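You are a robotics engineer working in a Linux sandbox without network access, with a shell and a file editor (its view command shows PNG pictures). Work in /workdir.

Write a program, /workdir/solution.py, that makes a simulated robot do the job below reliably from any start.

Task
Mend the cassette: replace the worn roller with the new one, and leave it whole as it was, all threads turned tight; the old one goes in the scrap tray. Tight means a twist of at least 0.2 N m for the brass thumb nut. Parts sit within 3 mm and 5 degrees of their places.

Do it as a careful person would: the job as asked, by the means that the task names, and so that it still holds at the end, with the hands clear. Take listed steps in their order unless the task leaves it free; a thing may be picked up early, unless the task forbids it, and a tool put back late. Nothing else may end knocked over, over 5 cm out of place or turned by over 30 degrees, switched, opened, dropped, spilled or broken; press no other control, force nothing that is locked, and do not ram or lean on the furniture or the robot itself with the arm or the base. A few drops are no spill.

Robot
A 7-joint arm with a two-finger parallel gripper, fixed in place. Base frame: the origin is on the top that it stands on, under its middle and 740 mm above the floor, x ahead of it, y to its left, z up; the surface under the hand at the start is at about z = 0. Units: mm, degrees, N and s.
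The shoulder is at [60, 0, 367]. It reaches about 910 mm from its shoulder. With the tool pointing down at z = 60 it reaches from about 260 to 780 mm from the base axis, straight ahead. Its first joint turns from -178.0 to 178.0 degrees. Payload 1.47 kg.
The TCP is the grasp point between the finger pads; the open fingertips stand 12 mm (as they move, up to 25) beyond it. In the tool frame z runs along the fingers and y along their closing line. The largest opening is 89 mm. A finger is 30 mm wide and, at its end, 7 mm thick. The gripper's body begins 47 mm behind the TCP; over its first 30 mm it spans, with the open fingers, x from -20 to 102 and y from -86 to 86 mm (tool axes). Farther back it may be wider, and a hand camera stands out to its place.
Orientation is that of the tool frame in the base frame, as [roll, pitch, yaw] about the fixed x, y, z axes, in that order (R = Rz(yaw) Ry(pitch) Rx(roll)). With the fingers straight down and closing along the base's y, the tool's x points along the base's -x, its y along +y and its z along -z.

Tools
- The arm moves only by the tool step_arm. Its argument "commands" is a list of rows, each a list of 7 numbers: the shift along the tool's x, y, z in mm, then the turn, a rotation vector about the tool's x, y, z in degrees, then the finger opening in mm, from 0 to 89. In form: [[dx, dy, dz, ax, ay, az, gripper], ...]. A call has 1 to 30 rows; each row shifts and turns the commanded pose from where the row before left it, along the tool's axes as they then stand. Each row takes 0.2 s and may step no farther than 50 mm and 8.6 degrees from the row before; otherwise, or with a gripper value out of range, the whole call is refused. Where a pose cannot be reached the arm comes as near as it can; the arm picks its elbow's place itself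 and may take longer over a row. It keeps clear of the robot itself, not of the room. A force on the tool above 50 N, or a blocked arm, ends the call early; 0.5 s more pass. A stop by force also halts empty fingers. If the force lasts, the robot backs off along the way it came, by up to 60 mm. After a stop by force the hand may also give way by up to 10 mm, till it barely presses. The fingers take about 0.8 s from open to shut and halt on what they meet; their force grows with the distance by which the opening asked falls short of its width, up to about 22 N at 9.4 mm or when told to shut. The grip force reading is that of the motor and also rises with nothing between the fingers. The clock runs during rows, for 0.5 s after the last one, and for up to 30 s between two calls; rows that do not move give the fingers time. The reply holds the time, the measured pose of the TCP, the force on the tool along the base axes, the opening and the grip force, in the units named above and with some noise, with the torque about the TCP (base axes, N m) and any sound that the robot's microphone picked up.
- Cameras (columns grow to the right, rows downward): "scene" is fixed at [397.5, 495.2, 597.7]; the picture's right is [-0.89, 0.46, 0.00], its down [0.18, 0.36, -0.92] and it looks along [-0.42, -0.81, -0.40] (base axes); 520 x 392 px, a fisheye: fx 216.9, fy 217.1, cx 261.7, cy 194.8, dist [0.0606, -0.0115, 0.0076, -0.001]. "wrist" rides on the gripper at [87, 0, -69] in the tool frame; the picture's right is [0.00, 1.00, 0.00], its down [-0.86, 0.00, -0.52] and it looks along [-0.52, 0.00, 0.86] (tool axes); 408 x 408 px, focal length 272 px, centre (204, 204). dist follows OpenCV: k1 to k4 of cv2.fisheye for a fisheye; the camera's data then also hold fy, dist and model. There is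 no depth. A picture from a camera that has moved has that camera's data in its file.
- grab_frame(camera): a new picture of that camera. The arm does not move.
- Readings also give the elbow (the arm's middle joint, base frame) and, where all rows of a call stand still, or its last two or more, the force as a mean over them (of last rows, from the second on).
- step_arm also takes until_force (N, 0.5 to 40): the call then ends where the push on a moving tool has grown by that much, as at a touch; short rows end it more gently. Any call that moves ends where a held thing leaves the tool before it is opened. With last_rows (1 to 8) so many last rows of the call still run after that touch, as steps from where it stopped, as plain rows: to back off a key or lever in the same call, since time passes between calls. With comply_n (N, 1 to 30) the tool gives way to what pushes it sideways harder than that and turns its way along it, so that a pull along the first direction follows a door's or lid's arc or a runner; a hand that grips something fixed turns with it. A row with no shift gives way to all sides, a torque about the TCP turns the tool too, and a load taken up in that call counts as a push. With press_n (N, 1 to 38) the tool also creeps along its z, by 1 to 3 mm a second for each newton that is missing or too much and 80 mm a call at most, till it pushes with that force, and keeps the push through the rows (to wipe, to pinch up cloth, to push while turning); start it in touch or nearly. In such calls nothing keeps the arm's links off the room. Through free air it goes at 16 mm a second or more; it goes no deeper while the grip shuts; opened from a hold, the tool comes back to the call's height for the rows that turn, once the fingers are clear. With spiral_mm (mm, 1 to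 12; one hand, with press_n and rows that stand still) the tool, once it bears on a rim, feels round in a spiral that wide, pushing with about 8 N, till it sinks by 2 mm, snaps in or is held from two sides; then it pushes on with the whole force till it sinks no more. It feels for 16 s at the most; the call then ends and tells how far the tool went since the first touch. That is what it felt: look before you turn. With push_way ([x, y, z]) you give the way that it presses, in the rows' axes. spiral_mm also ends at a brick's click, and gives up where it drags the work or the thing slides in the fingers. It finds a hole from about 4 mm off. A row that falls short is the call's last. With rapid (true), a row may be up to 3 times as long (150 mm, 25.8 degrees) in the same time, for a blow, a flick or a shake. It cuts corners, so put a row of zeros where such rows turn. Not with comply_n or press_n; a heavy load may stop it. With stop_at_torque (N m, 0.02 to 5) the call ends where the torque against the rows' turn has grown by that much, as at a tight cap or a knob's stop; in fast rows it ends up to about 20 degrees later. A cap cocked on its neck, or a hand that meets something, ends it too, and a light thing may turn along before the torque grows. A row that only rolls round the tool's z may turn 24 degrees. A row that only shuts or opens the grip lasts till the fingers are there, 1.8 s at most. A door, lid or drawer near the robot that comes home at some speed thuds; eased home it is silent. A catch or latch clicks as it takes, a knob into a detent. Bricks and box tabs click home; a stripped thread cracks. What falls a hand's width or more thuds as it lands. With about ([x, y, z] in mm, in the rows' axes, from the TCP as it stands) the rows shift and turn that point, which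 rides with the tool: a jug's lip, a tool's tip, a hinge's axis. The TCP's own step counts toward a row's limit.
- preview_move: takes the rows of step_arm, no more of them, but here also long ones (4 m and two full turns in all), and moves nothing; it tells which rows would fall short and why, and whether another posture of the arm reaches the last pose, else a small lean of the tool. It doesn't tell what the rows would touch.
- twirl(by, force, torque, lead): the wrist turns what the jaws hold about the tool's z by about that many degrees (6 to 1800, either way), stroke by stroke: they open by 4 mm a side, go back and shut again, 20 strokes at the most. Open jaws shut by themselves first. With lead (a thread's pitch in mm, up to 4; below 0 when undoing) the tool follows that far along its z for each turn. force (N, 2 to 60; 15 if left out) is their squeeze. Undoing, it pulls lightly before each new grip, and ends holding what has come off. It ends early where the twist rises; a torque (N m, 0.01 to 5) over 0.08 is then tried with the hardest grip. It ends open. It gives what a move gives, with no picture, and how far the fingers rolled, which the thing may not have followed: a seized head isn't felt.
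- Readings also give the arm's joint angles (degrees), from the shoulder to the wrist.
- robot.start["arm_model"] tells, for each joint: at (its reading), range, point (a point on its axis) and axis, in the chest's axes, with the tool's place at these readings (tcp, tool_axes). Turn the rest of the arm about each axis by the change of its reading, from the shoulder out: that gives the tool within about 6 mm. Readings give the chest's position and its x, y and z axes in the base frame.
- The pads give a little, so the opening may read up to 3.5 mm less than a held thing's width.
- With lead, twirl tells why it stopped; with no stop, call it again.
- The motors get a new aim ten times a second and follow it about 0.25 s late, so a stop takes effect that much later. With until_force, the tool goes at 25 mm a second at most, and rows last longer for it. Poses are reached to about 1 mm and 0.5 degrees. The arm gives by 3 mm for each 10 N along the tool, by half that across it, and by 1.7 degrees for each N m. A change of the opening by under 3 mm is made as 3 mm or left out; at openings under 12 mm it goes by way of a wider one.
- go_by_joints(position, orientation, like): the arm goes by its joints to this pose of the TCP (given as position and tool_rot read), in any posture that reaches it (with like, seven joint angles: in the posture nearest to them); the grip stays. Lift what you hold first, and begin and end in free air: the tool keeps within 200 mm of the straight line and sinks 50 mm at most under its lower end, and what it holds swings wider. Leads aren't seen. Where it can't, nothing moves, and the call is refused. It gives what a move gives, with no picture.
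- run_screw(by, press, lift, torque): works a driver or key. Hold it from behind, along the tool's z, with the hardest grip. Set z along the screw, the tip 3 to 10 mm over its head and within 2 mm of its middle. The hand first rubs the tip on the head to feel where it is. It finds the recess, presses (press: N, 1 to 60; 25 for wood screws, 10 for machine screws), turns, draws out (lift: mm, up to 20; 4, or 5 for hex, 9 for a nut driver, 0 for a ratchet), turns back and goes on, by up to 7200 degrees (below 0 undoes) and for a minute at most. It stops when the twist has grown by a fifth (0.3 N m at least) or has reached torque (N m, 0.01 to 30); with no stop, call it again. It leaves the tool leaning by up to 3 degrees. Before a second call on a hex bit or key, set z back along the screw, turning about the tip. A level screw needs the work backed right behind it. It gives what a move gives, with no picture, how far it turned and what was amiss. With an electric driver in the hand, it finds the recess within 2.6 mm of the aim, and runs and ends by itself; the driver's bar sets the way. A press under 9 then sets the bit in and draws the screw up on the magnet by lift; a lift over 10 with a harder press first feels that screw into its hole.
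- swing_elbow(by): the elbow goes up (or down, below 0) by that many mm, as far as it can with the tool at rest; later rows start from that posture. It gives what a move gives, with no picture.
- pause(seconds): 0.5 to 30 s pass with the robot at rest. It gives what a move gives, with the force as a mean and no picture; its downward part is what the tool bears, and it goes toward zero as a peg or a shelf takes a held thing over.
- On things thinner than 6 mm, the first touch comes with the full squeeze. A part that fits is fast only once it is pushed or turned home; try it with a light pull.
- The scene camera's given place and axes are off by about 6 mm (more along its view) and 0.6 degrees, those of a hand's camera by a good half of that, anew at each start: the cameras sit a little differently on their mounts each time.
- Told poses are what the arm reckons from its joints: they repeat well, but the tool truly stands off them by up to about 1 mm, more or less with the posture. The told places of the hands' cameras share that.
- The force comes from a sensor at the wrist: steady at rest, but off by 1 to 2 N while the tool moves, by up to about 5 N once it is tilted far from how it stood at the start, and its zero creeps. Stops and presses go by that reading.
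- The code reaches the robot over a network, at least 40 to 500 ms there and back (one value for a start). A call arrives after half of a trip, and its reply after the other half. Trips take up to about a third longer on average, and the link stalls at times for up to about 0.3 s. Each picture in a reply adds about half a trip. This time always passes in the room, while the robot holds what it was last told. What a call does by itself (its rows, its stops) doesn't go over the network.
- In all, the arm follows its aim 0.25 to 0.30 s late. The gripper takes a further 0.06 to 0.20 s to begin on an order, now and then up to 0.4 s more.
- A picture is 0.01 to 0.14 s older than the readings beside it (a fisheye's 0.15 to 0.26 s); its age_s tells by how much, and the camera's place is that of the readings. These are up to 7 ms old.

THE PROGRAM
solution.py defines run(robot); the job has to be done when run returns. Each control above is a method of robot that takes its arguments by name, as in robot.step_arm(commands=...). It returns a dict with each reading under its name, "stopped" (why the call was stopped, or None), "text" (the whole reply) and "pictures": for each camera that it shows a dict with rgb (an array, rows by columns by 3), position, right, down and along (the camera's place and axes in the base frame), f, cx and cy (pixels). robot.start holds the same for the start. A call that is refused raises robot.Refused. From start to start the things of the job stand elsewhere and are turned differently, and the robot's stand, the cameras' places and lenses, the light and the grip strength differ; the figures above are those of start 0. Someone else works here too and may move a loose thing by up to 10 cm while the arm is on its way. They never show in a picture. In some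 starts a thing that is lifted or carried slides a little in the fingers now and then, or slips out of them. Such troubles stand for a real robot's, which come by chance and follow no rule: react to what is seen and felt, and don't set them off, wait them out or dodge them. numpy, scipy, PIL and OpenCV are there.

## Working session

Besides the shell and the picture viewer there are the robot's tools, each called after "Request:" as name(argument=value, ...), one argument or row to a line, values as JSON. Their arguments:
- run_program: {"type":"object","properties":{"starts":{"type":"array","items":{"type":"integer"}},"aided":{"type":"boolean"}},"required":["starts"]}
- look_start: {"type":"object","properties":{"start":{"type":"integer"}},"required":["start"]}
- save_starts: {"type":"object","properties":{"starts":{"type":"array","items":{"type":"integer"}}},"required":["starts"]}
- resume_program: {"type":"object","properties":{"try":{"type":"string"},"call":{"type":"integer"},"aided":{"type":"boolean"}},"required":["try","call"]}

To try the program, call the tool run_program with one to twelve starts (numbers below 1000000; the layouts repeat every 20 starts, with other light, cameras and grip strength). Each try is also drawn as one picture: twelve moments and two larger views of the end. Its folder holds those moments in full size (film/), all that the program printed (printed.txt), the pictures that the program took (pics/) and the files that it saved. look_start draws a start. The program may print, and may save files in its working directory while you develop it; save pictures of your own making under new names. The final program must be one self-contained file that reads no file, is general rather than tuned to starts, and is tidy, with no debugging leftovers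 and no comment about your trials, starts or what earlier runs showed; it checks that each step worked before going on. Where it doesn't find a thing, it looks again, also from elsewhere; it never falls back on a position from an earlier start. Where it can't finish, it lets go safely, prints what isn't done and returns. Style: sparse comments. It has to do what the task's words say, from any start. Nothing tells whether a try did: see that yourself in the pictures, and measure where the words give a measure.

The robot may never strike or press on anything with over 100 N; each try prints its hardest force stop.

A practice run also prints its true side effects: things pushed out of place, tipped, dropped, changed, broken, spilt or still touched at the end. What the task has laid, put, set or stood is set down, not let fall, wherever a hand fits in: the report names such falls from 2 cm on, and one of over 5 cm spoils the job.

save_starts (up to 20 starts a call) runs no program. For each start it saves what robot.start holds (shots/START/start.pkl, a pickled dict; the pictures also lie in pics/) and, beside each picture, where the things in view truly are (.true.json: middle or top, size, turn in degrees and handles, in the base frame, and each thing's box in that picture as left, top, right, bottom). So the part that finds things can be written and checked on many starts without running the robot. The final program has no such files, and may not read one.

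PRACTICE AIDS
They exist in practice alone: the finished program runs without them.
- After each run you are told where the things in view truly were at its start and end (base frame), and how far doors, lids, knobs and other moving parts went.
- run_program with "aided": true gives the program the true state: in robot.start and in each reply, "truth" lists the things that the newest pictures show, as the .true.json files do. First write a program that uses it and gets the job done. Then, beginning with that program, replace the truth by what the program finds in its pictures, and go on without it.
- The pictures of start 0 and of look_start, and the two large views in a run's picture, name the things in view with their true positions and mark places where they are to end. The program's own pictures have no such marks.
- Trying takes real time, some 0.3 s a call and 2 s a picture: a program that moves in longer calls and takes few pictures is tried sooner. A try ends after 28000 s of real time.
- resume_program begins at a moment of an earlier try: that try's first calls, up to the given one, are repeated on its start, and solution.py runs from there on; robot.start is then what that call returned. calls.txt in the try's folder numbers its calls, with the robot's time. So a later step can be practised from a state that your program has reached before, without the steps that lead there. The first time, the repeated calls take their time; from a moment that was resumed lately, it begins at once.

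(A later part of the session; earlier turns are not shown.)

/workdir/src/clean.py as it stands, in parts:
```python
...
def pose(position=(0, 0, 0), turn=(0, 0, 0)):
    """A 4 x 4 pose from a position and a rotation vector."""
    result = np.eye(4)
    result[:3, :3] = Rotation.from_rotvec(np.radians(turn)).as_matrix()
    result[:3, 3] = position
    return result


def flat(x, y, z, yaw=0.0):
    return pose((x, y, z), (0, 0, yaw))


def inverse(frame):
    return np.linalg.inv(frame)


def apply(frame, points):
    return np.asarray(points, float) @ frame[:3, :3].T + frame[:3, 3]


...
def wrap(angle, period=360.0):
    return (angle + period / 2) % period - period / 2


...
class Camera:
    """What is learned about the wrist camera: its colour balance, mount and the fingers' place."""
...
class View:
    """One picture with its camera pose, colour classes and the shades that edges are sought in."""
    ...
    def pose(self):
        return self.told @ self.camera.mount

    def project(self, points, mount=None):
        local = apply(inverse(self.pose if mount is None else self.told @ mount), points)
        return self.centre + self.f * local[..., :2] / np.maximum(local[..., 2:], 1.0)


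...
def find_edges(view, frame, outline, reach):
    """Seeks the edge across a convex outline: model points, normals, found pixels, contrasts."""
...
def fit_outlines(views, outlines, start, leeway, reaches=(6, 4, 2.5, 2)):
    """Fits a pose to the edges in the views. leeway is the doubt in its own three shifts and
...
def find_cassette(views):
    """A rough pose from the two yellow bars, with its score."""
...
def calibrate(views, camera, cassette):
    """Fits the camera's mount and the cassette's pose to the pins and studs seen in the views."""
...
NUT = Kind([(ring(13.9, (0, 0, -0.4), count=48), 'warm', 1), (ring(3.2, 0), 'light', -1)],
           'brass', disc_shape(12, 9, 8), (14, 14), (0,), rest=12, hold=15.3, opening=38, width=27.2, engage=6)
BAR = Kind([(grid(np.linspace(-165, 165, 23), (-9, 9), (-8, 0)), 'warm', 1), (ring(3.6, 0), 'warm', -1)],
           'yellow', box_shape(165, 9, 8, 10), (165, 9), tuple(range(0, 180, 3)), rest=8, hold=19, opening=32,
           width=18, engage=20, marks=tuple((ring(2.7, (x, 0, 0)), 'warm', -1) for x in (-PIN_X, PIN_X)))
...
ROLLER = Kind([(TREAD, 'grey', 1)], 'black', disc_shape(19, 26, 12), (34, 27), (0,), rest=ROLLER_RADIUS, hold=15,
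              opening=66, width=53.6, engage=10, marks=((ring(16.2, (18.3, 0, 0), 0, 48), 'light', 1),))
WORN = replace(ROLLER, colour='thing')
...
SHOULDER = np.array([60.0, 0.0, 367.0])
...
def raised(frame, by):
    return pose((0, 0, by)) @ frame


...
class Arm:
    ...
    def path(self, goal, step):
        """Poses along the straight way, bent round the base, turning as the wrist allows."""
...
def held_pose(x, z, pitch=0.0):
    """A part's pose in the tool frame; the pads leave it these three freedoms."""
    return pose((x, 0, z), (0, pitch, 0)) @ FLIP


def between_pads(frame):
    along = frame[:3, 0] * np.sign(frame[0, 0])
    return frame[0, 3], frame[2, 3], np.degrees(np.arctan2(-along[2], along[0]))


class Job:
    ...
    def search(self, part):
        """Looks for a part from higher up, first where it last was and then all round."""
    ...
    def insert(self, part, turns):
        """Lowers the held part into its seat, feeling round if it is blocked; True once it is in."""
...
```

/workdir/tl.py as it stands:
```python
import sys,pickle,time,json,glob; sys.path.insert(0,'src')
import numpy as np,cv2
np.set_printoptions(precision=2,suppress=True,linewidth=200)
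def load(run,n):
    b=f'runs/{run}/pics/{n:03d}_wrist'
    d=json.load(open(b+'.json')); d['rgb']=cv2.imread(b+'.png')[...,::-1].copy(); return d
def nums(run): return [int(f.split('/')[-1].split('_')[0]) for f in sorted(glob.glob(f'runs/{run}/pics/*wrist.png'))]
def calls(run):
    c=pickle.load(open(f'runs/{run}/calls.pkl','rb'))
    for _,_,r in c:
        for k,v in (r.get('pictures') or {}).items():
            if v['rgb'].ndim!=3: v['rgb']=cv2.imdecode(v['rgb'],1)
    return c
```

```bash
cd /workdir && cat t_parts.py mont.py; grep -n 'PIC measure_held' runs/014_start2/log.txt | cut -c1-250 | head -12; echo; tail -12 runs/014_start5/log.txt | cut -c1-260; echo; tail -60 runs/014_start6/log.txt | cut -c1-260
```

```text
from tl import *
import a_vision as V
from a_vision import *
P=[load('002_start12',n) for n in (0,2,4,11,17,19,22,30)]
cam=Camera([load('002_start12',n) for n in (0,2,22,24,32)])
vs=[View(p,cam) for p in P]
sc,f=find_cassette(vs[:2]); print(sc,f[:3,3],yaw_of(f))
f=calibrate([vs[i] for i in (1,2,3,4,5,7)],cam,f); g,m,si=V.DBG; print(f[:3,3],yaw_of(f),g,len(si),np.sqrt((m**2).mean()))
pickle.dump(cam,open('tmp/cam12.pkl','wb'))
def roller(w=18,c=3,hub=15):
    body=np.vstack([ring(r,(x,0,0),0,48) for x,r in ((-w,27-c),(-w+c,27),(w-c,27),(w,27-c))])
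    return [(body,'light',-1),(ring(hub,(w,0,0),0),'light',1),(np.vstack([ring(4,(x,0,0),0,12) for x in (w,34)]),'grey',1)]
def draw(p,v,fr,outs,K=4,half=70):
    c=v.project(fr[:3,3]); 
    M=np.float32([[1/K,0,c[0]-half],[0,1/K,c[1]-half]])
    t=cv2.warpAffine(p['rgb'][...,::-1],M,(2*half*K,2*half*K),flags=cv2.WARP_INVERSE_MAP|cv2.INTER_CUBIC).copy()
    t=(255*(t/255)**.7).astype(np.uint8)
    for o in outs:
        e=find_edges(v,fr,o,2)
        if e is None: continue
        for q in (v.project(apply(fr,e[0]))-c+half)*K: cv2.circle(t,(int(round(q[0])),int(round(q[1]))),1,(0,0,255),-1)
        for q,k in zip((e[2]-c+half)*K,e[3]):
            if k>7: cv2.circle(t,(int(round(q[0])),int(round(q[1]))),1,(0,255,0),-1)
    return t
if __name__=='__main__':
  tiles=[]
  ps=[load('002_start12',22),load('002_start12',24)]; vv=[View(p,cam) for p in ps]
  for w in (17,18,19):
   for c in (2,3,4):
    fr,met=fit_outlines(vv,roller(w,c)[:1],flat(280,-207,27,141),(10,10,1,0,1,10)); 
    e=[find_edges(v,fr,roller(w,c)[0],2) for v in vv]
    print(w,c,fr[:3,3],yaw_of(fr),met,[np.median(np.abs(((v.project(apply(fr,x[0]))-x[2])*x[1]).sum(1))).round(2) for v,x in zip(vv,e)])
  fr,met=fit_outlines(vv,roller()[:1],flat(280,-207,27,141),(10,10,1,0,1,10))
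  if (vv[0].pose[:3,3]-fr[:3,3])@fr[:3,0]<0: fr=fr@flat(0,0,0,180)
  tiles+=[draw(p,v,fr,roller()) for p,v in zip(ps,vv)]
  none=np.zeros((408,408),bool)
  mount=pose((86.7,0,-69.8)); mount[:3,:3]=np.array([[0,1,0],[-.856,0,-.517],[-.517,0,.856]]).T
  p=load('007_start12',277); v=View(p,cam,none); tool=v.told@inverse(mount); print(tool[:3,3])
  st=tool@pose((0,0,15),(180,0,0))
  fr,met=fit_outlines([v],roller(),st,(3,1,3,0,3,1)); print((inverse(tool)@fr)[:3,3],met); tiles.append(draw(p,v,fr,roller(),3,93)[:,:]); tiles[-1]=cv2.copyMakeBorder(tiles[-1],0,2,0,2,0)
  cv2.imwrite('tmp/m.png',np.hstack(tiles))
import sys,cv2,numpy as np,glob,os
def mont(files,out,cols=3,scale=1.5):
    ims=[]
    for f in files:
        im=cv2.imread(f); im=cv2.resize(im,(int(408*scale),int(408*scale)),interpolation=cv2.INTER_CUBIC)
        cv2.putText(im,os.path.basename(f)[:-4],(5,20),0,.6,(0,255,255),2); ims.append(im)
    while len(ims)%cols: ims.append(ims[0]*0)
    cv2.imwrite(out,np.vstack([np.hstack(ims[i:i+cols]) for i in range(0,len(ims),cols)]))
if __name__=='__main__':
    d=sys.argv[1]; a,b=int(sys.argv[2]),int(sys.argv[3])
    cols=int(sys.argv[4]) if len(sys.argv)>4 else 3; sc=float(sys.argv[5]) if len(sys.argv)>5 else 1.5
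    fs=sorted(glob.glob(d+'/pics/*wrist.png')); print(len(fs))
    mont(fs[a:b],'tmp/m.png',cols,sc)

98 t242 feel<centre_on<unscrew 1 [247.3, 339.9, 91.1] [-179.9, 0.1, -101.4] F [0.1, -0.2, 0.2] M 0.02 w 38.1 0.0 j [156, -86, -95, 138, -92, 83, -144] 
99 t250 unscrew 29 [247.8, 340.0, 94.3] [179.9, -0.1, -101.3] F [-0.04, 0.29, -0.6] M 0.02 w 27.3 27.9 j [156, -86, -95, 138, -91, 84, -144] 
100 t252 feel<unscrew 7 [247.7, 339.9, 104.0] [179.9, 0.0, -101.3] F [0.2, 0.0, -0.5] M 0.01 w 27.3 28.0 j [155, -86, -93, 138, -90, 84, -144] 
101 t253 go<rise<unscrew 1 [247.0, 339.0, 123.0] [179.9, -0.1, -101.3] F [0.1, -0.1, -0.4] M 0.02 w 27.3 27.9 j [155, -84, -90, 138, -87, 85, -144] 
  ## unscrew (thumb nut) -> None held (0.00,15.30,0.00) cpu 0.1
102 PIC picture<measure_held<park [('roller', [380.0, 356.0, 27.0], 173.0, 79), ('keeper', [248.0, 340.0, 54.0], -90.0, 0), ('keeper', [312.0, 340.0, 54.0], -90.0, 0), ('brass ', [247.0, 339.0, 101.0], 54.0, 0), ('worn r', [280.0, 280.0, 44.0], -90.0, 0)]
  ## measure_held (thumb nut) -> True held (-0.17,15.30,-0.00) cpu 0.0
103 t258 go<travel<set_down<park 23 [115.0, 379.8, 122.3] [179.7, -0.2, 142.1] F [0.0, 0.1, -0.3] M 0.02 w 27.3 27.8 j [175, -87, -90, 139, -88, 87, -7] 
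104 t260 feel<set_down<park 21 [110.4, 379.3, 108.6] [180.0, -0.7, 131.8] F [0.1, 0.0, -0.4] M 0.02 w 27.3 28.1 j [175, -105, -88, 140, -98, 102, 2] 
105 t265 feel<set_down<park 30 [101.4, 379.6, 90.1] [-179.8, -0.7, 121.7] F [-0.1, 0.1, -0.4] M 0.02 w 27.3 28.2 j [175, -115, -89, 140, -106, 109, 11] 
106 t266 feel<set_down<park 30 [96.5, 381.1, 83.4] [-179.8, -1.0, 118.9] F [0.0, -0.1, -0.3] M 0.02 w 27.3 28.3 j [175, -116, -90, 140, -107, 108, 14] 
  ## set_down (thumb nut) RAISED Refused('row 1 steps farther than a row can; nothing moved')

  ## scrap (worn roller) -> True held (-1.70,17.09,0.78) cpu 0.1
169 t351 go<travel<find<pick_up 1 [59.6, 310.1, 160.7] [179.8, 0.6, 180.0] F [-0.2, -0.3, -0.6] M 0.01 w 65.5 0.0 j [-32, 21, 117, 159, -34, 35, -64] 
170 t358 go<travel<find<pick_up 30 [529.8, 329.2, 160.3] [-180.0, -0.1, -38.0] F [-0.2, -0.2, -0.2] M 0.02 w 65.5 0.0 j [-95, -53, 117, 99, 53, 62, 41] 
171 t359 go<travel<find<pick_up 1 [546.1, 329.4, 160.6] [180.0, -0.1, -44.9] F [-0.2, -0.4, -0.1] M 0.02 w 65.5 0.1 j [-98, -55, 117, 95, 54, 64, 47] 
172 t360 go<travel<find<pick_up 3 [545.7, 444.2, 161.1] [179.9, -0.1, -45.4] F [-0.3, -0.4, 0.0] M 0.02 w 65.5 0.1 j [-103, -64, 120, 71, 54, 72, 63] 
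173 t361 grip<look<find<pick_up 1 [545.4, 444.7, 161.0] [180.0, 0.0, -45.3] F [-0.27, -0.38, -0.01] M 0.01 w 88.8 0.1 j [-103, -64, 120, 71, 54, 72, 63] 
174 PIC picture<look<find<pick_up [('roller', [546.0, 444.0, 27.0], -134.0, 79), ('keeper', [361.0, 210.0, 4.0], 0.0, 0), ('keeper', [362.0, 160.0, 4.0], 0.0, 0), ('brass ', [360.0, 105.0, 6.0], 46.0, 0), ('brass ', [421.0, 105.0, 6.0], 88.0, 0), ('worn r', [5
  ## spot (new roller) -> <[546.49 444.41  27.5 ] y136.5> held (-1.70,17.09,0.78) cpu 0.0
  ## find (new roller) -> <[546.49 444.41  42.5 ] y-43.5> held (-1.70,17.09,0.78) cpu 0.1
175 t363 grip<close_on<pick_up 1 [545.4, 444.7, 161.0] [180.0, 0.0, -45.3] F [-0.27, -0.37, -0.03] M 0.02 w 65.5 0.1 j [-103, -64, 120, 71, 54, 72, 63] 
176 t364 go<travel<close_on<pick_up 1 [547.3, 444.6, 123.9] [-179.9, 0.0, -43.5] F [-0.1, -0.3, -0.1] M 0.0 w 65.5 0.0 j [-104, -67, 122, 71, 56, 69, 60] 
177 t368 feel<close_on<pick_up 14 [547.2, 445.1, 55.2] [-179.9, 0.0, -43.5] F [-0.2, -0.2, 0.3] M 0.01 w 65.5 0.2 j [-106, -73, 127, 69, 58, 63, 60] 
178 t371 feel<close_on<pick_up 7 [546.3, 444.8, 42.4] [-179.9, 0.0, -43.5] F [-0.1, -0.4, 0.1] M 0.01 w 65.5 0.1 j [-106, -74, 127, 69, 59, 62, 60] 
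179 t373 grip<close_on<pick_up 1 [546.4, 444.7, 42.4] [-179.9, 0.0, -43.5] F [-0.09, -0.39, 0.28] M 0.01 w 53.6 27.6 j [-106, -74, 127, 69, 59, 62, 60] 
  ## close_on (new roller) -> True held (0.26,14.90,0.00) cpu 0.0
180 t374 go<rise<pick_up 4 [546.3, 444.5, 137.6] [-179.9, 0.0, -43.5] F [-0.1, -0.4, -1.4] M 0.0 w 53.6 27.1 j [-103, -66, 122, 72, 55, 70, 60] 
  ## pick_up (new roller) -> None held (0.26,14.90,0.00) cpu 0.1
181 t376 go<travel<insert<seat 7 [476.8, 380.9, 137.9] [-179.7, 0.2, -69.2] F [-0.2, 0.1, 0.1] M 0.01 w 0.0 22.7 j [-86, -57, 115, 101, 59, 62, 76] stopped in row 4: the held thing left the tool; the commanded pose is now the measured one
  ## insert (new roller) RAISED Dropped()
182 t378 grip 1 [476.8, 380.9, 137.6] [-179.8, 0.2, -69.2] F [-0.22, -0.15, -0.12] M 0.01 w 65.5 0.2 j [-86, -57, 115, 101, 59, 62, 76]  heard: thud, thud
183 t378 go<rise 1 [476.8, 380.9, 137.6] [-179.8, 0.2, -69.2] F [-0.24, -0.13, -0.12] M 0.01 w 65.5 0.0 j [-86, -57, 115, 101, 59, 62, 76]  heard: thud, thud
184 t380 grip<look_around 1 [476.9, 380.9, 137.6] [-179.7, 0.2, -69.2] F [-0.26, -0.12, -0.12] M 0.01 w 88.4 0.1 j [-86, -57, 115, 101, 59, 62, 76] 
185 t381 go<travel<look_around 2 [476.0, 380.6, 191.0] [-179.7, 0.2, -69.2] F [-0.4, -0.5, -0.4] M 0.01 w 88.4 0.1 j [-83, -53, 110, 100, 54, 67, 78] 
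186 t382 go<travel<look_around 5 [477.0, 381.1, 190.3] [-179.9, 0.1, -34.2] F [-0.4, -0.4, -0.3] M 0.01 w 88.4 0.1 j [-86, -49, 114, 100, 50, 64, 45] 
187 t384 roll_to<pictures_around<look_around 4 [477.5, 380.9, 191.2] [-179.8, 0.1, -123.6] F [-0.2, -0.5, 0.4] M 0.01 w 88.4 0.0 j [-81, -59, 104, 99, 61, 72, 130] 
188 PIC picture<pictures_around<look_around 
189 t386 roll_to<pictures_around<look_around 4 [477.6, 381.3, 190.3] [179.9, 0.1, -37.7] F [-0.3, -0.2, -0.2] M 0.0 w 88.4 0.1 j [-86, -49, 114, 100, 50, 64, 49] 
190 PIC picture<pictures_around<look_around 
191 t388 roll_to<pictures_around<look_around 4 [477.2, 380.8, 190.8] [-179.8, -0.1, 56.4] F [-0.3, -0.2, -0.3] M 0.01 w 88.4 0.0 j [-94, -39, 128, 102, 36, 56, -37] 
192 PIC picture<pictures_around<look_around 
193 t389 roll_to<pictures_around<look_around 5 [478.0, 381.2, 191.4] [179.9, 0.2, 154.0] F [-0.1, -0.4, -0.4] M 0.01 w 88.4 0.0 j [-108, -31, 145, 103, 21, 51, -125] 
194 PIC picture<pictures_around<look_around 
195 t396 go<travel<find<pick_up 30 [477.3, 381.1, 191.0] [-179.9, -0.1, -69.4] F [-0.3, -0.4, -0.2] M 0.01 w 88.4 0.0 j [-83, -53, 109, 100, 55, 67, 78] 
196 t397 go<travel<find<pick_up 1 [477.1, 380.1, 160.6] [-179.9, -0.1, -69.3] F [0.0, -0.8, -0.1] M 0.01 w 88.4 0.1 j [-85, -56, 112, 101, 57, 65, 77] 
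197 PIC picture<look<find<pick_up [('roller', [1356.0, 645.0, -713.0], -35.0, 82), ('keeper', [361.0, 210.0, 4.0], 0.0, 0), ('keeper', [362.0, 160.0, 4.0], 0.0, 0), ('brass ', [360.0, 105.0, 6.0], 46.0, 0), ('brass ', [421.0, 105.0, 6.0], 88.0, 0), ('worn r', 
  ## spot (new roller) -> None held (0.26,14.90,0.00) cpu 0.0
198 t400 go<travel<look_around<search<find<pick_up 4 [477.1, 381.0, 299.9] [-179.9, -0.1, -69.2] F [-0.2, -0.5, -0.2] M 0.01 w 88.4 0.0 j [-81, -47, 101, 93, 47, 79, 82] 
199 t402 go<travel<look_around<search<find<pick_up 5 [477.1, 381.5, 299.7] [179.9, 0.0, -35.1] F [-0.3, -0.2, -0.1] M 0.01 w 88.4 0.0 j [-83, -42, 106, 93, 41, 76, 51] 
200 t403 roll_to<pictures_around<look_around<search<find<pick_up 4 [477.4, 381.2, 300.6] [-179.7, 0.1, -118.6] F [-0.4, -0.5, -0.5] M 0.02 w 88.4 0.2 j [-80, -54, 95, 92, 54, 84, 128] 
201 PIC picture<pictures_around<look_around<search<find<pick_up 
202 t405 roll_to<pictures_around<look_around<search<find<pick_up 4 [477.5, 381.6, 300.3] [180.0, 0.1, -34.7] F [-0.1, -0.3, -0.2] M 0.01 w 88.4 0.1 j [-83, -42, 106, 93, 41, 76, 51] 
203 PIC picture<pictures_around<look_around<search<find<pick_up 
204 t407 roll_to<pictures_around<look_around<search<find<pick_up 5 [477.8, 381.3, 300.1] [180.0, 0.2, 61.5] F [-0.1, -0.3, 0.0] M 0.01 w 88.4 0.0 j [-91, -31, 122, 94, 27, 69, -37] 
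205 PIC picture<pictures_around<look_around<search<find<pick_up 
206 t409 roll_to<pictures_around<look_around<search<find<pick_up 5 [477.4, 381.2, 299.9] [-179.9, 0.1, 159.4] F [-0.2, -0.6, -0.1] M 0.02 w 88.4 0.1 j [-104, -24, 140, 95, 16, 66, -127] 
207 PIC picture<pictures_around<look_around<search<find<pick_up 
  ## spot (new roller) -> None held (0.26,14.90,0.00) cpu 0.1
208 t412 go<travel<look_around<search<find<pick_up 4 [360.5, 330.2, 300.8] [179.9, 0.1, 147.6] F [-0.2, -0.2, -0.1] M 0.01 w 88.4 0.1 j [-85, 4, 134, 124, -3, 58, -97] 
209 t412 roll_to<pictures_around<look_around<search<find<pick_up 2 [360.8, 329.9, 301.1] [179.8, 0.1, -174.3] F [0.0, -0.4, -0.3] M 0.01 w 88.4 0.0 j [-88, 4, 136, 124, -3, 58, -135] 
210 PIC picture<pictures_around<look_around<search<find<pick_up 
211 t414 roll_to<pictures_around<look_around<search<find<pick_up 4 [360.5, 330.4, 300.8] [179.9, 0.2, 94.8] F [-0.6, -0.3, 0.0] M 0.02 w 88.4 0.0 j [-84, 4, 133, 124, -3, 58, -44] 
212 PIC picture<pictures_around<look_around<search<find<pick_up 
213 t416 roll_to<pictures_around<look_around<search<find<pick_up 4 [360.9, 329.2, 301.5] [-179.9, 0.0, 5.3] F [-0.3, -0.1, -0.1] M 0.02 w 88.4 0.1 j [-81, 4, 129, 124, -3, 58, 45] 
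214 PIC picture<pictures_around<look_around<search<find<pick_up 
215 t418 roll_to<pictures_around<look_around<search<find<pick_up 4 [360.8, 329.3, 301.2] [-179.9, 0.1, -84.4] F [-0.3, -0.1, -0.2] M 0.02 w 88.4 0.0 j [-79, 4, 128, 124, -4, 58, 135] 
216 PIC picture<pictures_around<look_around<search<find<pick_up 
  ## spot (new roller) -> None held (0.26,14.90,0.00) cpu 0.0
  ## search (new roller) RAISED Failed('the new roller was not found')
  ## find (new roller) RAISED Failed('the new roller was not found')
  ## pick_up (new roller) RAISED Failed('the new roller was not found')
```

```bash
cd /workdir && grep -H 'left the tool' runs/01[34]*/log.txt | cut -c1-230; cat > t_elbow.py <<'E'
from tl import *
from clean import *
import sys
def swivel(r):
    R=Rotation.from_euler('xyz',r['tool_rot'],degrees=True).as_matrix()
    w=np.array(r['position'])-247*R[:,2]-SHOULDER; e=np.array(r['elbow'])-SHOULDER
    n=w/np.linalg.norm(w); up=np.array([0,0,1.])-n[2]*n; up/=np.linalg.norm(up); side=np.cross(n,up)
    return np.degrees(np.arctan2(e@side,e@up))
if __name__=='__main__':
  for run in sys.argv[1:]:
    c=pickle.load(open(f'runs/{run}/calls.pkl','rb'))
    s=[(swivel(r),r['elbow'][2],r['joint angles'][0],r['joint angles'][2]) for _,_,r in c if 'elbow' in r]
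    print(run,' '.join('%d/%d'%(x[0],x[2]) for x in s[::12]),'minz',min(x[1] for x in s))
E
python3 t_elbow.py 014_start{0,2,5,6,10,12,15,19}; python3 - <<'E'
import pickle
c=pickle.load(open('/workdir/runs/014_start5/calls.pkl','rb'))
import pprint; pprint.pprint(c[0][2]['arm_model'])
E
```

```text
runs/013_start19/log.txt:139 t326 go<rise<lift_out 3 [228.7, -470.4, 137.7] [-180.0, -0.2, -0.1] F [-0.2, -0.4, -0.1] M 0.0 w 0.0 15.2 j [-106, 28, 37, 120, -26, 39, -51] stopped in row 3: the held thing left the tool; the command
runs/014_start6/log.txt:66 t130 feel<unscrew 7 [360.7, 297.9, 103.0] [-179.9, 0.2, -142.5] F [-0.2, 0.0, 0.3] M -0.01 w 0.0 22.3 j [-3, 25, 44, 136, -37, 29, -145] stopped in row 7: the held thing left the tool; the commanded pose
runs/014_start6/log.txt:181 t376 go<travel<insert<seat 7 [476.8, 380.9, 137.9] [-179.7, 0.2, -69.2] F [-0.2, 0.1, 0.1] M 0.01 w 0.0 22.7 j [-86, -57, 115, 101, 59, 62, 76] stopped in row 4: the held thing left the tool; the comman
014_start0 -3/53 5/-8 3/4 22/-27 22/-26 7/-3 26/-30 25/-30 15/-14 13/-12 6/-6 -2/-14 -1/-21 1/-9 -4/-16 3/15 1/16 3/3 4/2 -15/38 -15/38 0/10 -1/14 0/46 -24/63 -29/69 -30/68 -14/47 minz 385.1
014_start2 2/10 0/24 0/32 11/-4 10/-4 2/18 18/-12 17/-12 5/10 5/13 1/18 0/-33 -13/0 42/14 -1/-45 -1/-47 -24/-115 -13/-74 minz 396.0
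014_start5 0/99 -3/96 48/157 67/157 68/156 93/155 86/156 86/156 minz 236.9
014_start6 -2/64 5/21 1/46 22/-2 21/-2 3/5 37/-45 45/-9 46/-10 28/-60 33/-6 21/2 8/-19 -52/-86 -49/-81 minz 411.9
014_start10 1/82 -8/85 -19/94 -1/48 -2/50 -5/64 20/13 21/12 5/32 6/36 12/21 23/25 15/-3 24/-1 8/-10 17/-5 27/-14 22/47 25/54 29/59 31/65 15/0 minz 380.0
014_start12 -4/43 1/43 0/43 0/28 1/26 0/1 12/-25 10/-24 18/-19 10/-8 -15/-106 -6/-69 11/-85 26/-63 -8/-100 -14/-66 17/-98 -28/-102 17/-61 minz 460.0
014_start15 0/69 0/37 -9/56 11/9 11/9 -4/46 27/-1 27/-2 21/-12 6/26 16/10 -20/21 24/-3 33/-7 32/-6 12/-14 13/-22 20/-14 19/28 28/43 -8/7 -25/-69 minz 382.0
014_start19 -7/-47 -5/-43 -3/-59 15/-94 15/-96 0/-73 20/-115 21/-116 8/-79 6/-88 16/-95 71/15 65/14 65/43 70/-19 64/32 73/7 77/42 77/42 78/42 74/43 79/-4 76/31 72/32 74/32 77/31 minz 404.0
{'at': [99.14, 3.36, 6.13, 111.62, -0.38, 65.07, -74.62],
 'axis': [[0.0, 0.0, 1.0],
          [-0.9873, -0.1589, 0.0],
          [-0.0093, 0.0579, 0.9983],
          [-0.9647, -0.2631, 0.0063],
          [-0.2411, 0.8739, -0.4221],
          [-0.964, -0.2658, 0.0003],
          [-0.0001, -0.0007, -1.0]],
 'point': [[60.0, 0.0, 0.0],
           [60.0, 0.0, 0.0],
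           [57.3, 17.0, 292.5],
           [43.5, 67.5, 289.5],
           [-47.3, 398.5, 215.1],
           [-47.3, 398.5, 215.1],
           [-67.5, 471.7, 118.1]],
 'range': [[-175.0, 175.0],
           [-116.0, 118.0],
           [-175.0, 175.0],
           [-3.0, 181.0],
           [-175.0, 175.0],
           [-95.0, 178.0],
           [-175.0, 175.0]],
 'slides': [False, False, False, False, False, False, False],
 'tcp': [-67.5, 471.6, -31.7],
 'tool_axes': [[-1.0, -0.0006, 0.0001],
               [-0.0006, 1.0, -0.0007],
               [-0.0001, -0.0007, -1.0]]}
```

```bash
cd /workdir && cat > t_held.py <<'E'
from tl import *
from clean import *
import re
def camera_of(run):
    c=calls(run); log=open(f'runs/{run}/log.txt').read().split('\n')
    pics=[(i,r['pictures']['wrist']) for i,(n,_,r) in enumerate(c) if n=='grab_frame']
    cam=Camera([p for _,p in pics[:4]])
    end=[int(l.split()[0]) for l in log if 'touch_nut' in l and not l.startswith(' ')][0]
    pre=[View(p,cam) for i,p in pics if i<end]
    wide=[v for v in pre if v.told[2,3]>400]; close=[v for v in pre if v.told[2,3]<400]
    cas=calibrate(close,cam,find_cassette(wide)[1])
    h=float([l for l in log if '## touch_nut' in l][0].split('->')[1].split()[0])
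    cas=calibrate(close,cam,raised(cas,h))
    return c,log,cam,cas
def tool_at(c,i):
    while 'position' not in c[i][2]: i-=1
    r=c[i][2]; f=pose(r['position']); f[:3,:3]=Rotation.from_euler('xyz',r['tool_rot'],degrees=True).as_matrix(); return f
def draw(p,v,fr,outs,K=2,half=110,centre=None):
    c=v.project(fr[:3,3]) if centre is None else np.array(centre,float)
    M=np.float32([[1/K,0,c[0]-half],[0,1/K,c[1]-half]])
    t=cv2.warpAffine(p['rgb'][...,::-1],M,(2*half*K,2*half*K),flags=cv2.WARP_INVERSE_MAP|cv2.INTER_CUBIC).copy()
    t=(255*(t/255)**.7).astype(np.uint8)
    for o in outs:
        e=find_edges(v,fr,o,2)
        if e is None: continue
        for q in (v.project(apply(fr,e[0]))-c+half)*K: cv2.circle(t,(int(round(q[0])),int(round(q[1]))),1,(0,0,255),-1)
        for q,k in zip((e[2]-c+half)*K,e[3]):
            if k>7: cv2.circle(t,(int(round(q[0])),int(round(q[1]))),1,(0,255,0),-1)
    return t
if __name__=='__main__':
    data=[]
    for run in sys.argv[1:]:
        c,log,cam,cas=camera_of(run)
        for k,l in enumerate(log):
            if 'PIC picture<measure_held' in l:
                i=int(l.split()[0]); name=re.search(r'\((.*?)\)',log[k+1]).group(1)
                prev=[x for x in log[:k] if '##' in x and 'held (' in x][-1]
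                held=eval(re.search(r'held (\(.*?\))',prev).group(1))
                data.append(dict(run=run,i=i,name=name,held=held,pic=c[i][2]['pictures']['wrist'],tool=tool_at(c,i),cam=cam,truth=c[i][2].get('truth'),ok='True' in log[k+1]))
    pickle.dump(data,open('tmp/held.pkl','wb')); print(len(data))
E
python3 t_held.py 014_start{0,2,5,6,10,12,15,19} && cat > t_held2.py <<'E'
from t_held import *
data=pickle.load(open('tmp/held.pkl','rb'))
KINDS={'thumb nut':NUT,'keeper bar':BAR,'worn roller':WORN,'new roller':ROLLER}
tiles=[];seen=set()
for d in data:
    kind=KINDS[d['name']]; v=View(d['pic'],d['cam'],np.zeros((408,408),bool)); outs=kind.outlines+list(kind.marks)
    fr,met=fit_outlines([v],outs,d['tool']@held_pose(*d['held']),(3,1,3,0,3,1),(9,6,4,2.5,2))
    key=(d['run'],d['name'],d['ok'])
    if key in seen: continue
    seen.add(key)
    print(d['run'],d['i'],d['name'],d['ok'],np.array(d['held']),np.array(between_pads(inverse(d['tool'])@fr)),met)
    if not d['ok']: tiles.append(draw(d['pic'],v,fr,outs))
while len(tiles)%3: tiles.append(tiles[0]*0)
cv2.imwrite('tmp/m.png',np.vstack([np.hstack(tiles[i:i+3]) for i in range(0,min(9,len(tiles)),3)]))
E
python3 t_held2.py
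```

```text
107
014_start0 68 thumb nut True [ 0.  15.3  0. ] [-0.83 15.43 -1.44] [0.76 1.  ]
014_start0 115 keeper bar True [-0.49 19.3   0.1 ] [ 1.34 18.3   0.53] [0.97 0.76 1.   0.  ]
014_start0 143 worn roller True [-0.09 15.5   0.  ] [-1.05 16.44 -0.51] [0.56 0.9 ]
014_start0 163 new roller False [ 0.64 15.1  -0.2 ] [ 0.96 15.13  0.19] [0.28 0.91]
014_start0 199 new roller True [ 0.2 14.5  0.3] [ 0.98 14.32  0.76] [0.3  0.91]
014_start2 68 thumb nut True [ 0.  15.3  0. ] [-0.88 16.16 -1.15] [0.79 1.  ]
014_start2 115 keeper bar True [-0.22 19.3  -0.  ] [ 1.72 18.1   0.2 ] [0.91 0.83 1.   0.  ]
014_start2 143 worn roller True [-0.34 15.3  -0.1 ] [-1.37 15.48 -0.59] [0.66 0.9 ]
014_start2 160 new roller False [-0.07 14.7  -0.1 ] [ 0.15 14.91  0.46] [0.03 0.92]
014_start5 68 thumb nut True [ 0.  15.3  0. ] [-0.36 16.3  -0.6 ] [0.76 1.  ]
014_start6 88 thumb nut True [ 0.  15.3  0. ] [-2.06 10.76 -2.44] [0.89 1.  ]
014_start6 135 keeper bar True [ 0.31 19.6   0.1 ] [ 1.19 19.29 -0.02] [0.97 0.82 1.   0.  ]
014_start6 163 worn roller True [-0.27 15.1   0.1 ] [-1.68 17.06  0.76] [0.48 0.89]
014_start10 68 thumb nut True [ 0.  15.3  0. ] [-0.11 15.63 -0.78] [0.7 1. ]
014_start10 115 keeper bar False [-0.31 20.    0.1 ] [-0.27 19.84  0.26] [0.9  0.53 0.75 0.  ]
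014_start10 143 worn roller True [ 0.1 14.9  0. ] [-1.55 18.07  1.2 ] [0.54 0.9 ]
014_start10 160 new roller False [ 0.51 14.47 -5.91] [ 0.89 15.15 -6.04] [0.24 0.91]
014_start10 177 new roller True [ 0.14 14.7  -0.2 ] [ 0.72 15.29 -0.41] [0.39 0.92]
014_start12 68 thumb nut True [ 0.  15.3  0. ] [-1.29 16.04 -0.61] [0.72 1.  ]
014_start12 116 keeper bar True [-0.41 19.1  -0.1 ] [ 0.17 18.57 -0.04] [0.95 0.5  1.   0.  ]
014_start12 144 worn roller True [-0.31 16.1   0.  ] [-1.11 16.86 -0.69] [0.64 0.92]
014_start12 161 new roller False [-0.59 14.6   0.1 ] [-0.57 14.89 -0.19] [0.24 0.92]
014_start15 68 thumb nut True [ 0.  15.3  0. ] [-0.66 15.58 -0.92] [0.65 1.  ]
014_start15 118 keeper bar True [-0.1 20.1  0. ] [ 0.86 19.68  0.01] [0.93 0.68 1.   0.  ]
014_start15 130 keeper bar False [ 0.46 19.7  -0.1 ] [ 1.35 18.77  0.33] [0.9  0.47 0.88 0.  ]
014_start15 146 worn roller True [ 0.53 15.1   0.2 ] [-0.77 17.54  1.43] [0.37 0.9 ]
014_start15 163 new roller False [-0.47 14.43  3.91] [ 0.09 15.07  4.33] [0.05 0.92]
014_start15 180 new roller True [ 0.33 15.3   0.  ] [-0.54 15.57  0.02] [0.39 0.91]
014_start19 68 thumb nut True [ 0.  15.3  0. ] [-1.21 16.67 -1.52] [0.62 1.  ]
014_start19 115 keeper bar False [-0.31 19.2  -0.1 ] [ 0.46 19.35 -0.08] [0.92 0.56 1.   0.  ]
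014_start19 143 worn roller True [ 0.02 15.4   0.1 ] [-1.32 18.3   0.97] [0.5 0.9]
014_start19 160 new roller True [ 0.59 14.4   0.2 ] [ 0.69 14.39 -0.23] [0.31 0.91]
014_start19 176 keeper bar True [ 0.15 19.5  -0.2 ] [ 0.55 19.06 -0.1 ] [0.92 0.61 1.   0.  ]
```

View /workdir/tmp/m.png

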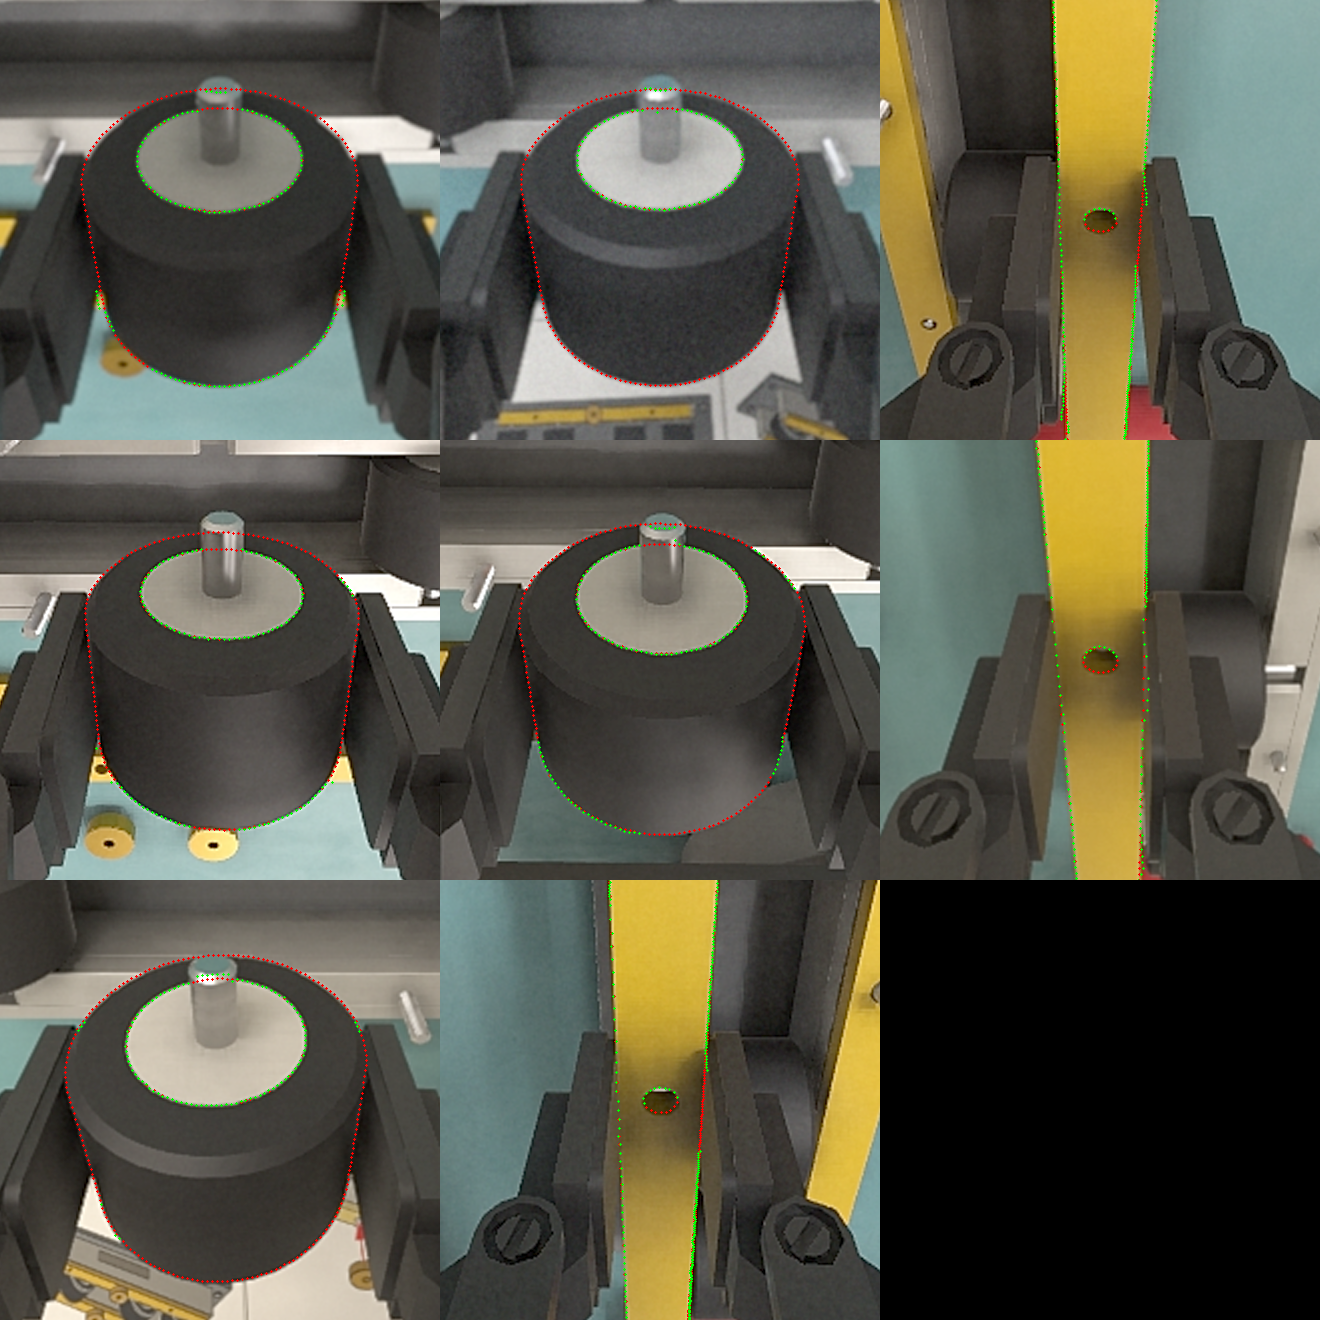

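```bash
cd /workdir && sed -n 60,100p runs/014_start6/log.txt | cut -c1-330
```

```text
52 t84 feel<centre_on<unscrew 1 [360.6, 297.5, 88.1] [179.9, -0.1, -142.2] F [-0.1, -0.3, 0.2] M 0.01 w 38.1 0.1 j [-2, 28, 42, 135, -41, 29, -143] 
53 t91 unscrew 28 [359.8, 297.4, 89.2] [179.9, 0.0, -141.8] F [-1.47, 1.23, -5.14] M 0.03 w 27.8 27.5 j [-1, 27, 41, 136, -39, 28, -144] 
54 t93 unscrew 2 [360.7, 297.5, 89.1] [179.8, 0.0, -141.8] F [0.0, -0.2, 0.1] M 0.0 w 37.7 0.1 j [-1, 27, 41, 136, -39, 28, -144] 
55 t94 feel<centre_on<unscrew 1 [360.6, 297.5, 89.1] [179.8, 0.0, -141.8] F [0.1, -0.2, 0.1] M 0.0 w 37.7 0.0 j [-1, 27, 41, 136, -39, 28, -144] 
56 t101 unscrew 29 [360.1, 297.7, 89.7] [-180.0, 0.2, -142.3] F [1.69, 3.43, -6.14] M -0.02 w 27.4 27.6 j [-1, 27, 42, 136, -40, 28, -143] 
57 t102 unscrew 2 [361.1, 297.8, 89.9] [-180.0, 0.2, -142.3] F [-0.1, 0.0, 0.0] M 0.01 w 38.5 0.0 j [-1, 27, 41, 136, -40, 28, -143] 
58 t103 feel<centre_on<unscrew 1 [361.2, 297.8, 89.9] [-180.0, 0.2, -142.3] F [0.0, -0.1, 0.0] M 0.01 w 38.5 0.0 j [-1, 27, 41, 136, -40, 28, -143] 
59 t110 unscrew 28 [359.8, 297.4, 90.8] [180.0, -0.1, -142.4] F [-1.3, 1.33, -5.29] M -0.01 w 26.6 27.6 j [-1, 27, 42, 136, -40, 29, -143] 
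60 t112 unscrew 2 [361.2, 297.6, 91.2] [180.0, -0.1, -142.4] F [0.0, 0.0, 0.2] M 0.0 w 38.1 0.0 j [-1, 27, 42, 136, -40, 29, -144] 
61 t112 feel<centre_on<unscrew 1 [360.9, 297.5, 91.0] [180.0, -0.2, -142.4] F [-0.1, 0.0, 0.3] M 0.0 w 38.1 0.1 j [-1, 27, 42, 136, -40, 29, -144] 
62 t120 unscrew 28 [360.0, 297.8, 91.7] [179.9, 0.1, -142.2] F [1.39, 2.32, -5.38] M 0.01 w 27.8 28.2 j [-2, 27, 42, 136, -40, 28, -144] 
63 t121 unscrew 2 [360.7, 297.3, 90.8] [179.9, 0.1, -142.2] F [0.1, -0.1, 0.3] M 0.0 w 37.7 0.0 j [-1, 27, 42, 136, -40, 28, -144] 
64 t122 feel<centre_on<unscrew 1 [360.7, 297.3, 90.8] [179.9, 0.1, -142.2] F [0.1, -0.1, 0.1] M 0.01 w 37.7 0.1 j [-1, 27, 42, 136, -40, 28, -144] 
65 t129 unscrew 29 [360.8, 297.6, 95.0] [-180.0, 0.1, -142.4] F [-1.33, 0.71, 0.2] M 0.0 w 26.6 27.9 j [-2, 26, 43, 136, -39, 29, -144] 
66 t130 feel<unscrew 7 [360.7, 297.9, 103.0] [-179.9, 0.2, -142.5] F [-0.2, 0.0, 0.3] M -0.01 w 0.0 22.3 j [-3, 25, 44, 136, -37, 29, -145] stopped in row 7: the held thing left the tool; the commanded pose is now the measured one
  ## unscrew (thumb nut) RAISED Dropped()
67 t132 grip 1 [360.7, 297.6, 103.1] [-179.9, 0.1, -142.5] F [-0.2, -0.01, 0.44] M -0.01 w 38.1 0.1 j [-3, 25, 44, 136, -37, 29, -145] 
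68 t133 go<rise 1 [360.6, 296.5, 122.4] [-179.9, 0.2, -142.6] F [0.3, -0.3, 0.4] M 0.0 w 38.1 0.1 j [-7, 22, 49, 137, -33, 31, -148] 
69 t134 grip<look_around 1 [360.4, 297.5, 122.1] [-179.9, 0.2, -142.5] F [-0.19, -0.2, 0.2] M 0.0 w 88.8 0.1 j [-7, 22, 49, 137, -33, 31, -148] 
70 t135 go<travel<look_around 2 [360.5, 297.2, 190.1] [-179.9, 0.2, -142.5] F [0.2, 0.0, 0.0] M 0.0 w 88.8 0.1 j [-21, 9, 65, 137, -13, 39, -162] 
71 t138 go<travel<look_around 10 [360.8, 298.7, 189.9] [-180.0, 0.1, 144.7] F [-0.2, -0.2, 0.4] M 0.0 w 88.8 0.1 j [-9, 7, 54, 137, -9, 39, -92] 
72 t139 roll_to<pictures_around<look_around 2 [360.8, 299.0, 190.2] [180.0, 0.2, -173.0] F [-0.2, -0.3, 0.2] M 0.0 w 88.8 0.0 j [-14, 7, 59, 137, -10, 39, -134] 
73 PIC picture<pictures_around<look_around 
74 t141 roll_to<pictures_around<look_around 4 [361.0, 298.7, 190.7] [-180.0, 0.1, 97.6] F [-0.1, -0.2, 0.2] M 0.01 w 88.8 0.1 j [-3, 6, 47, 137, -7, 39, -47] 
75 PIC picture<pictures_around<look_around 
76 t142 roll_to<pictures_around<look_around 4 [360.3, 298.7, 189.8] [-179.8, 0.1, 5.3] F [-0.1, -0.1, 0.1] M 0.0 w 88.8 0.1 j [5, 5, 39, 137, -4, 38, 43] 
77 PIC picture<pictures_around<look_around 
78 t144 roll_to<pictures_around<look_around 4 [361.0, 298.9, 190.3] [-179.7, 0.2, -86.6] F [-0.1, 0.0, 0.4] M 0.0 w 88.8 0.0 j [12, 4, 32, 137, -4, 38, 134] 
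79 PIC picture<pictures_around<look_around 
  ## spot (thumb nut) -> None held (0.00,15.30,0.00) cpu 0.0
80 t146 grip<unscrew 1 [360.2, 298.8, 190.2] [-179.8, 0.2, -86.5] F [0.12, -0.02, 0.25] M 0.0 w 38.1 0.1 j [12, 4, 32, 137, -3, 38, 134] 
81 t149 go<travel<unscrew 12 [360.2, 297.4, 190.4] [-179.9, 0.1, 0.1] F [-0.1, -0.2, 0.1] M 0.0 w 38.1 0.0 j [8, 4, 36, 137, -4, 38, 47] 
82 t150 go<travel<unscrew 2 [359.8, 297.4, 125.4] [-179.9, 0.2, 0.0] F [0.0, -0.1, 0.2] M -0.01 w 38.1 0.0 j [7, 16, 35, 138, -19, 29, 59] 
83 t155 feel<centre_on<unscrew 20 [359.6, 297.7, 85.8] [-179.9, 0.2, -0.1] F [-0.2, -0.2, 0.4] M 0.0 w 38.1 0.1 j [12, 23, 28, 137, -27, 24, 65] 
84 t156 unscrew 3 [359.8, 297.6, 86.1] [-179.8, 0.1, -0.1] F [-0.18, -0.32, 0.41] M 0.01 w 38.1 0.1 j [12, 23, 28, 137, -27, 24, 65] 
85 t162 unscrew 20 [360.0, 297.3, 88.9] [180.0, 0.0, -150.8] F [-0.54, -0.19, -0.3] M 0.0 w 26.6 28.4 j [-21, 43, 62, 133, -63, 43, -120] 
86 t164 feel<unscrew 7 [360.6, 297.7, 99.4] [180.0, 0.0, -150.8] F [-0.2, -0.4, -0.6] M 0.0 w 26.6 27.1 j [-22, 42, 64, 133, -61, 43, -121] 
87 t165 go<rise<unscrew 1 [359.7, 297.1, 122.2] [180.0, -0.1, -150.8] F [0.0, -0.3, -0.4] M 0.0 w 26.6 27.7 j [-26, 40, 69, 134, -57, 45, -124] 
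  ## unscrew (thumb nut) -> None held (0.00,15.30,0.00) cpu 0.0
88 PIC picture<measure_held<park [('roller', [546.0, 444.0, 27.0], -134.0, 79), ('keeper', [360.0, 298.0, 54.0], 0.0, 0), ('keeper', [360.0, 362.0, 54.0], 0.0, 0), ('brass ', [360.0, 297.0, 107.0], 71.0, 0), ('brass ', [360.0, 362.0, 64.0], 0.0, 0), ('worn r', [420.0, 330.0, 44.0], 0.0, 0)]
  ## measure_held (thumb nut) -> True held (-2.11,10.78,-2.36) cpu 0.0
```

```bash
cd /workdir && ls shots | tr '\n' ' '; ls shots/100 shots/100/pics; python3 - <<'E'
import json,glob,numpy as np,sys
sys.path.insert(0,'src')
from clean import *
np.set_printoptions(precision=0,suppress=True,linewidth=200)
for s in range(100,120):
    T={}
    for f in glob.glob(f'shots/{s}/**/*.true.json',recursive=True):
        d=json.load(open(f)); d=d if isinstance(d,list) else d.get('things',d)
        for t in d:
            T.setdefault(t['name'],[]).append(t)
    if s==100: print({k:v[0] for k,v in T.items()})
    break
E
```

```text
0 1 10 100 101 102 103 104 105 106 107 108 109 11 110 111 112 113 114 115 116 117 118 119 12 13 14 15 16 17 18 19 2 3 4 5 6 7 8 9 shots/100:
pics
start.pkl

shots/100/pics:
000_scene.json
000_scene.png
000_scene.true.json
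000_wrist.json
000_wrist.png
000_wrist.true.json
{'roller': {'name': 'roller', 'centre': [608.0, 212.0, 44.0], 'size': [54.0, 68.0, 54.0], 'yaw': -135.0, 'tilt': 0, 'foot_top_z': [17.0, 71.0], 'box': [110, 295, 144, 323]}, 'keeper bar': {'name': 'keeper bar', 'centre': [487.0, 136.0, 54.0], 'size': [330.0, 18.0, 8.0], 'yaw': -135.0, 'tilt': 0, 'foot_top_z': [50.0, 58.0], 'box': [0, 210, 153, 311]}, 'brass thumb nut': {'name': 'brass thumb nut', 'centre': [487.0, 136.0, 64.0], 'size': [28.0, 28.0, 12.0], 'yaw': -135.0, 'tilt': 0, 'foot_top_z': [58.0, 70.0], 'box': [51, 253, 72, 271]}, 'worn roller': {'name': 'worn roller', 'centre': [467.0, 71.0, 44.0], 'size': [54.0, 68.0, 54.0], 'yaw': -135.0, 'tilt': 0, 'foot_top_z': [17.0, 71.0], 'box': [0, 230, 41, 264]}, 'scrap tray': {'name': 'scrap tray', 'top': [707.0, 339.0, 4.0], 'size': [122.0, 122.0], 'yaw': -135.0}}
```

```bash
cd /workdir && python3 - <<'E'
import json,glob,numpy as np,sys
sys.path.insert(0,'src')
from clean import *
np.set_printoptions(precision=0,suppress=True,linewidth=200)
names=set()
for s in range(20):
    T={}
    for f in glob.glob(f'shots/{s}/pics/*.true.json')+glob.glob(f'shots/{s+100}/pics/*.true.json'):
        for t in json.load(open(f)):
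            T.setdefault(t['name'],{})[tuple(t.get('centre',t.get('top')))]=t
    names|=set(T)
    bars=list(T.get('keeper bar',{}).values())
    if len(bars)<2: print(s,'?',list(T)); continue
    c=np.mean([b['centre'] for b in bars],0); F=flat(c[0],c[1],0,bars[0]['yaw']); I=inverse(F)
    out=[f'{s:2d} c{c[:2]} y{bars[0]["yaw"]:.0f} base{apply(I,(60,0,0))[:2]}']
    for n,ts in T.items():
        for p,t in ts.items():
            q=apply(I,p)
            if n in('keeper bar','brass thumb nut') or (n=='roller' and p[2]==44) or n.startswith('cass'): continue
            out.append(f'{n[:6]}{q[:2]}'+(f'y{wrap(t["yaw"]-bars[0]["yaw"],180):.0f}' if n=='roller' else ''))
    print(' '.join(out))
print(names)
E
cat t_map.py | head -50
```

```text
from tl import *
from clean import *
tiles=[]
for s in range(10):
    st,sh=pickle.load(open(f'runs/011_start{s}/shots.pkl','rb'))
    cam=Camera([x[1] for x in sh[:4]])
    vs=[View(x[1],cam) for x in sh]
    T=[t for x in sh for t in x[3] if 'centre' in t]
    c=calibrate(vs[8:],cam,find_cassette(vs[:8])[1])
    t0=time.time()
    off=lambda f: (np.abs(apply(inverse(c),f[:3,3])[:2])>CASSETTE_HALF).any()
    r=locate(ROLLER,vs[:8],c[:3,3],550,0,off); tr=locate(TRAY,vs[:8],c[:3,3],550,0,off)
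    tR=[t for t in T if t['name']=='roller' and t['centre'][2]<35][0]; tT=[t for t in T if t['name']=='scrap tray'][0]; tW=[t for t in T if t['name']=='worn roller'][0]
    g=Ground(vs[:8],c); im=np.dstack([g.bare*120,g.bare*120+(g.room<0)*0,(g.room<0)*200]).astype(np.uint8)
    P=[g.reserve(k,apply(c,(0,y,0))) for k in (BAR,NUT) for y in (-32,32)]
    print(s,'slot',worn_slot(vs[8:],c),apply(inverse(c),tW['centre'])[0].round(),'roller',None if r is None else (r[:2,3]-tR['centre'][:2],round(wrap(yaw_of(r)-tR['yaw']-90,180),1)),'tray',None if tr is None else (tr[:2,3]-tT['centre'][:2],round(wrap(yaw_of(tr)-tT['yaw'],90),1)),'%.1fs'%(time.time()-t0),[apply(inverse(c),p[:3,3])[:2].round() for p in P],'room@roller',g.at(g.room,r[None,:3,3]))
    px=lambda p: tuple(int(x) for x in (apply(inverse(c),p)[:2]+650)/5)
    for p,k in zip(P,(BAR,BAR,NUT,NUT)): cv2.line(im,px(apply(p,(-k.half[0],0,0))),px(apply(p,(k.half[0],0,0))),(0,255,255),3)
    cv2.circle(im,px(SHOULDER),4,(255,255,255),-1); cv2.circle(im,px(SHOULDER),130,(255,255,255),1)
    tiles.append(cv2.resize(im,(330,330)))
cv2.imwrite('tmp/m.png',np.vstack([np.hstack(tiles[:5]),np.hstack(tiles[5:])]))Traceback (most recent call last):
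  File "<stdin>", line 10, in <module>
TypeError: string indices must be integers, not 'str'
```

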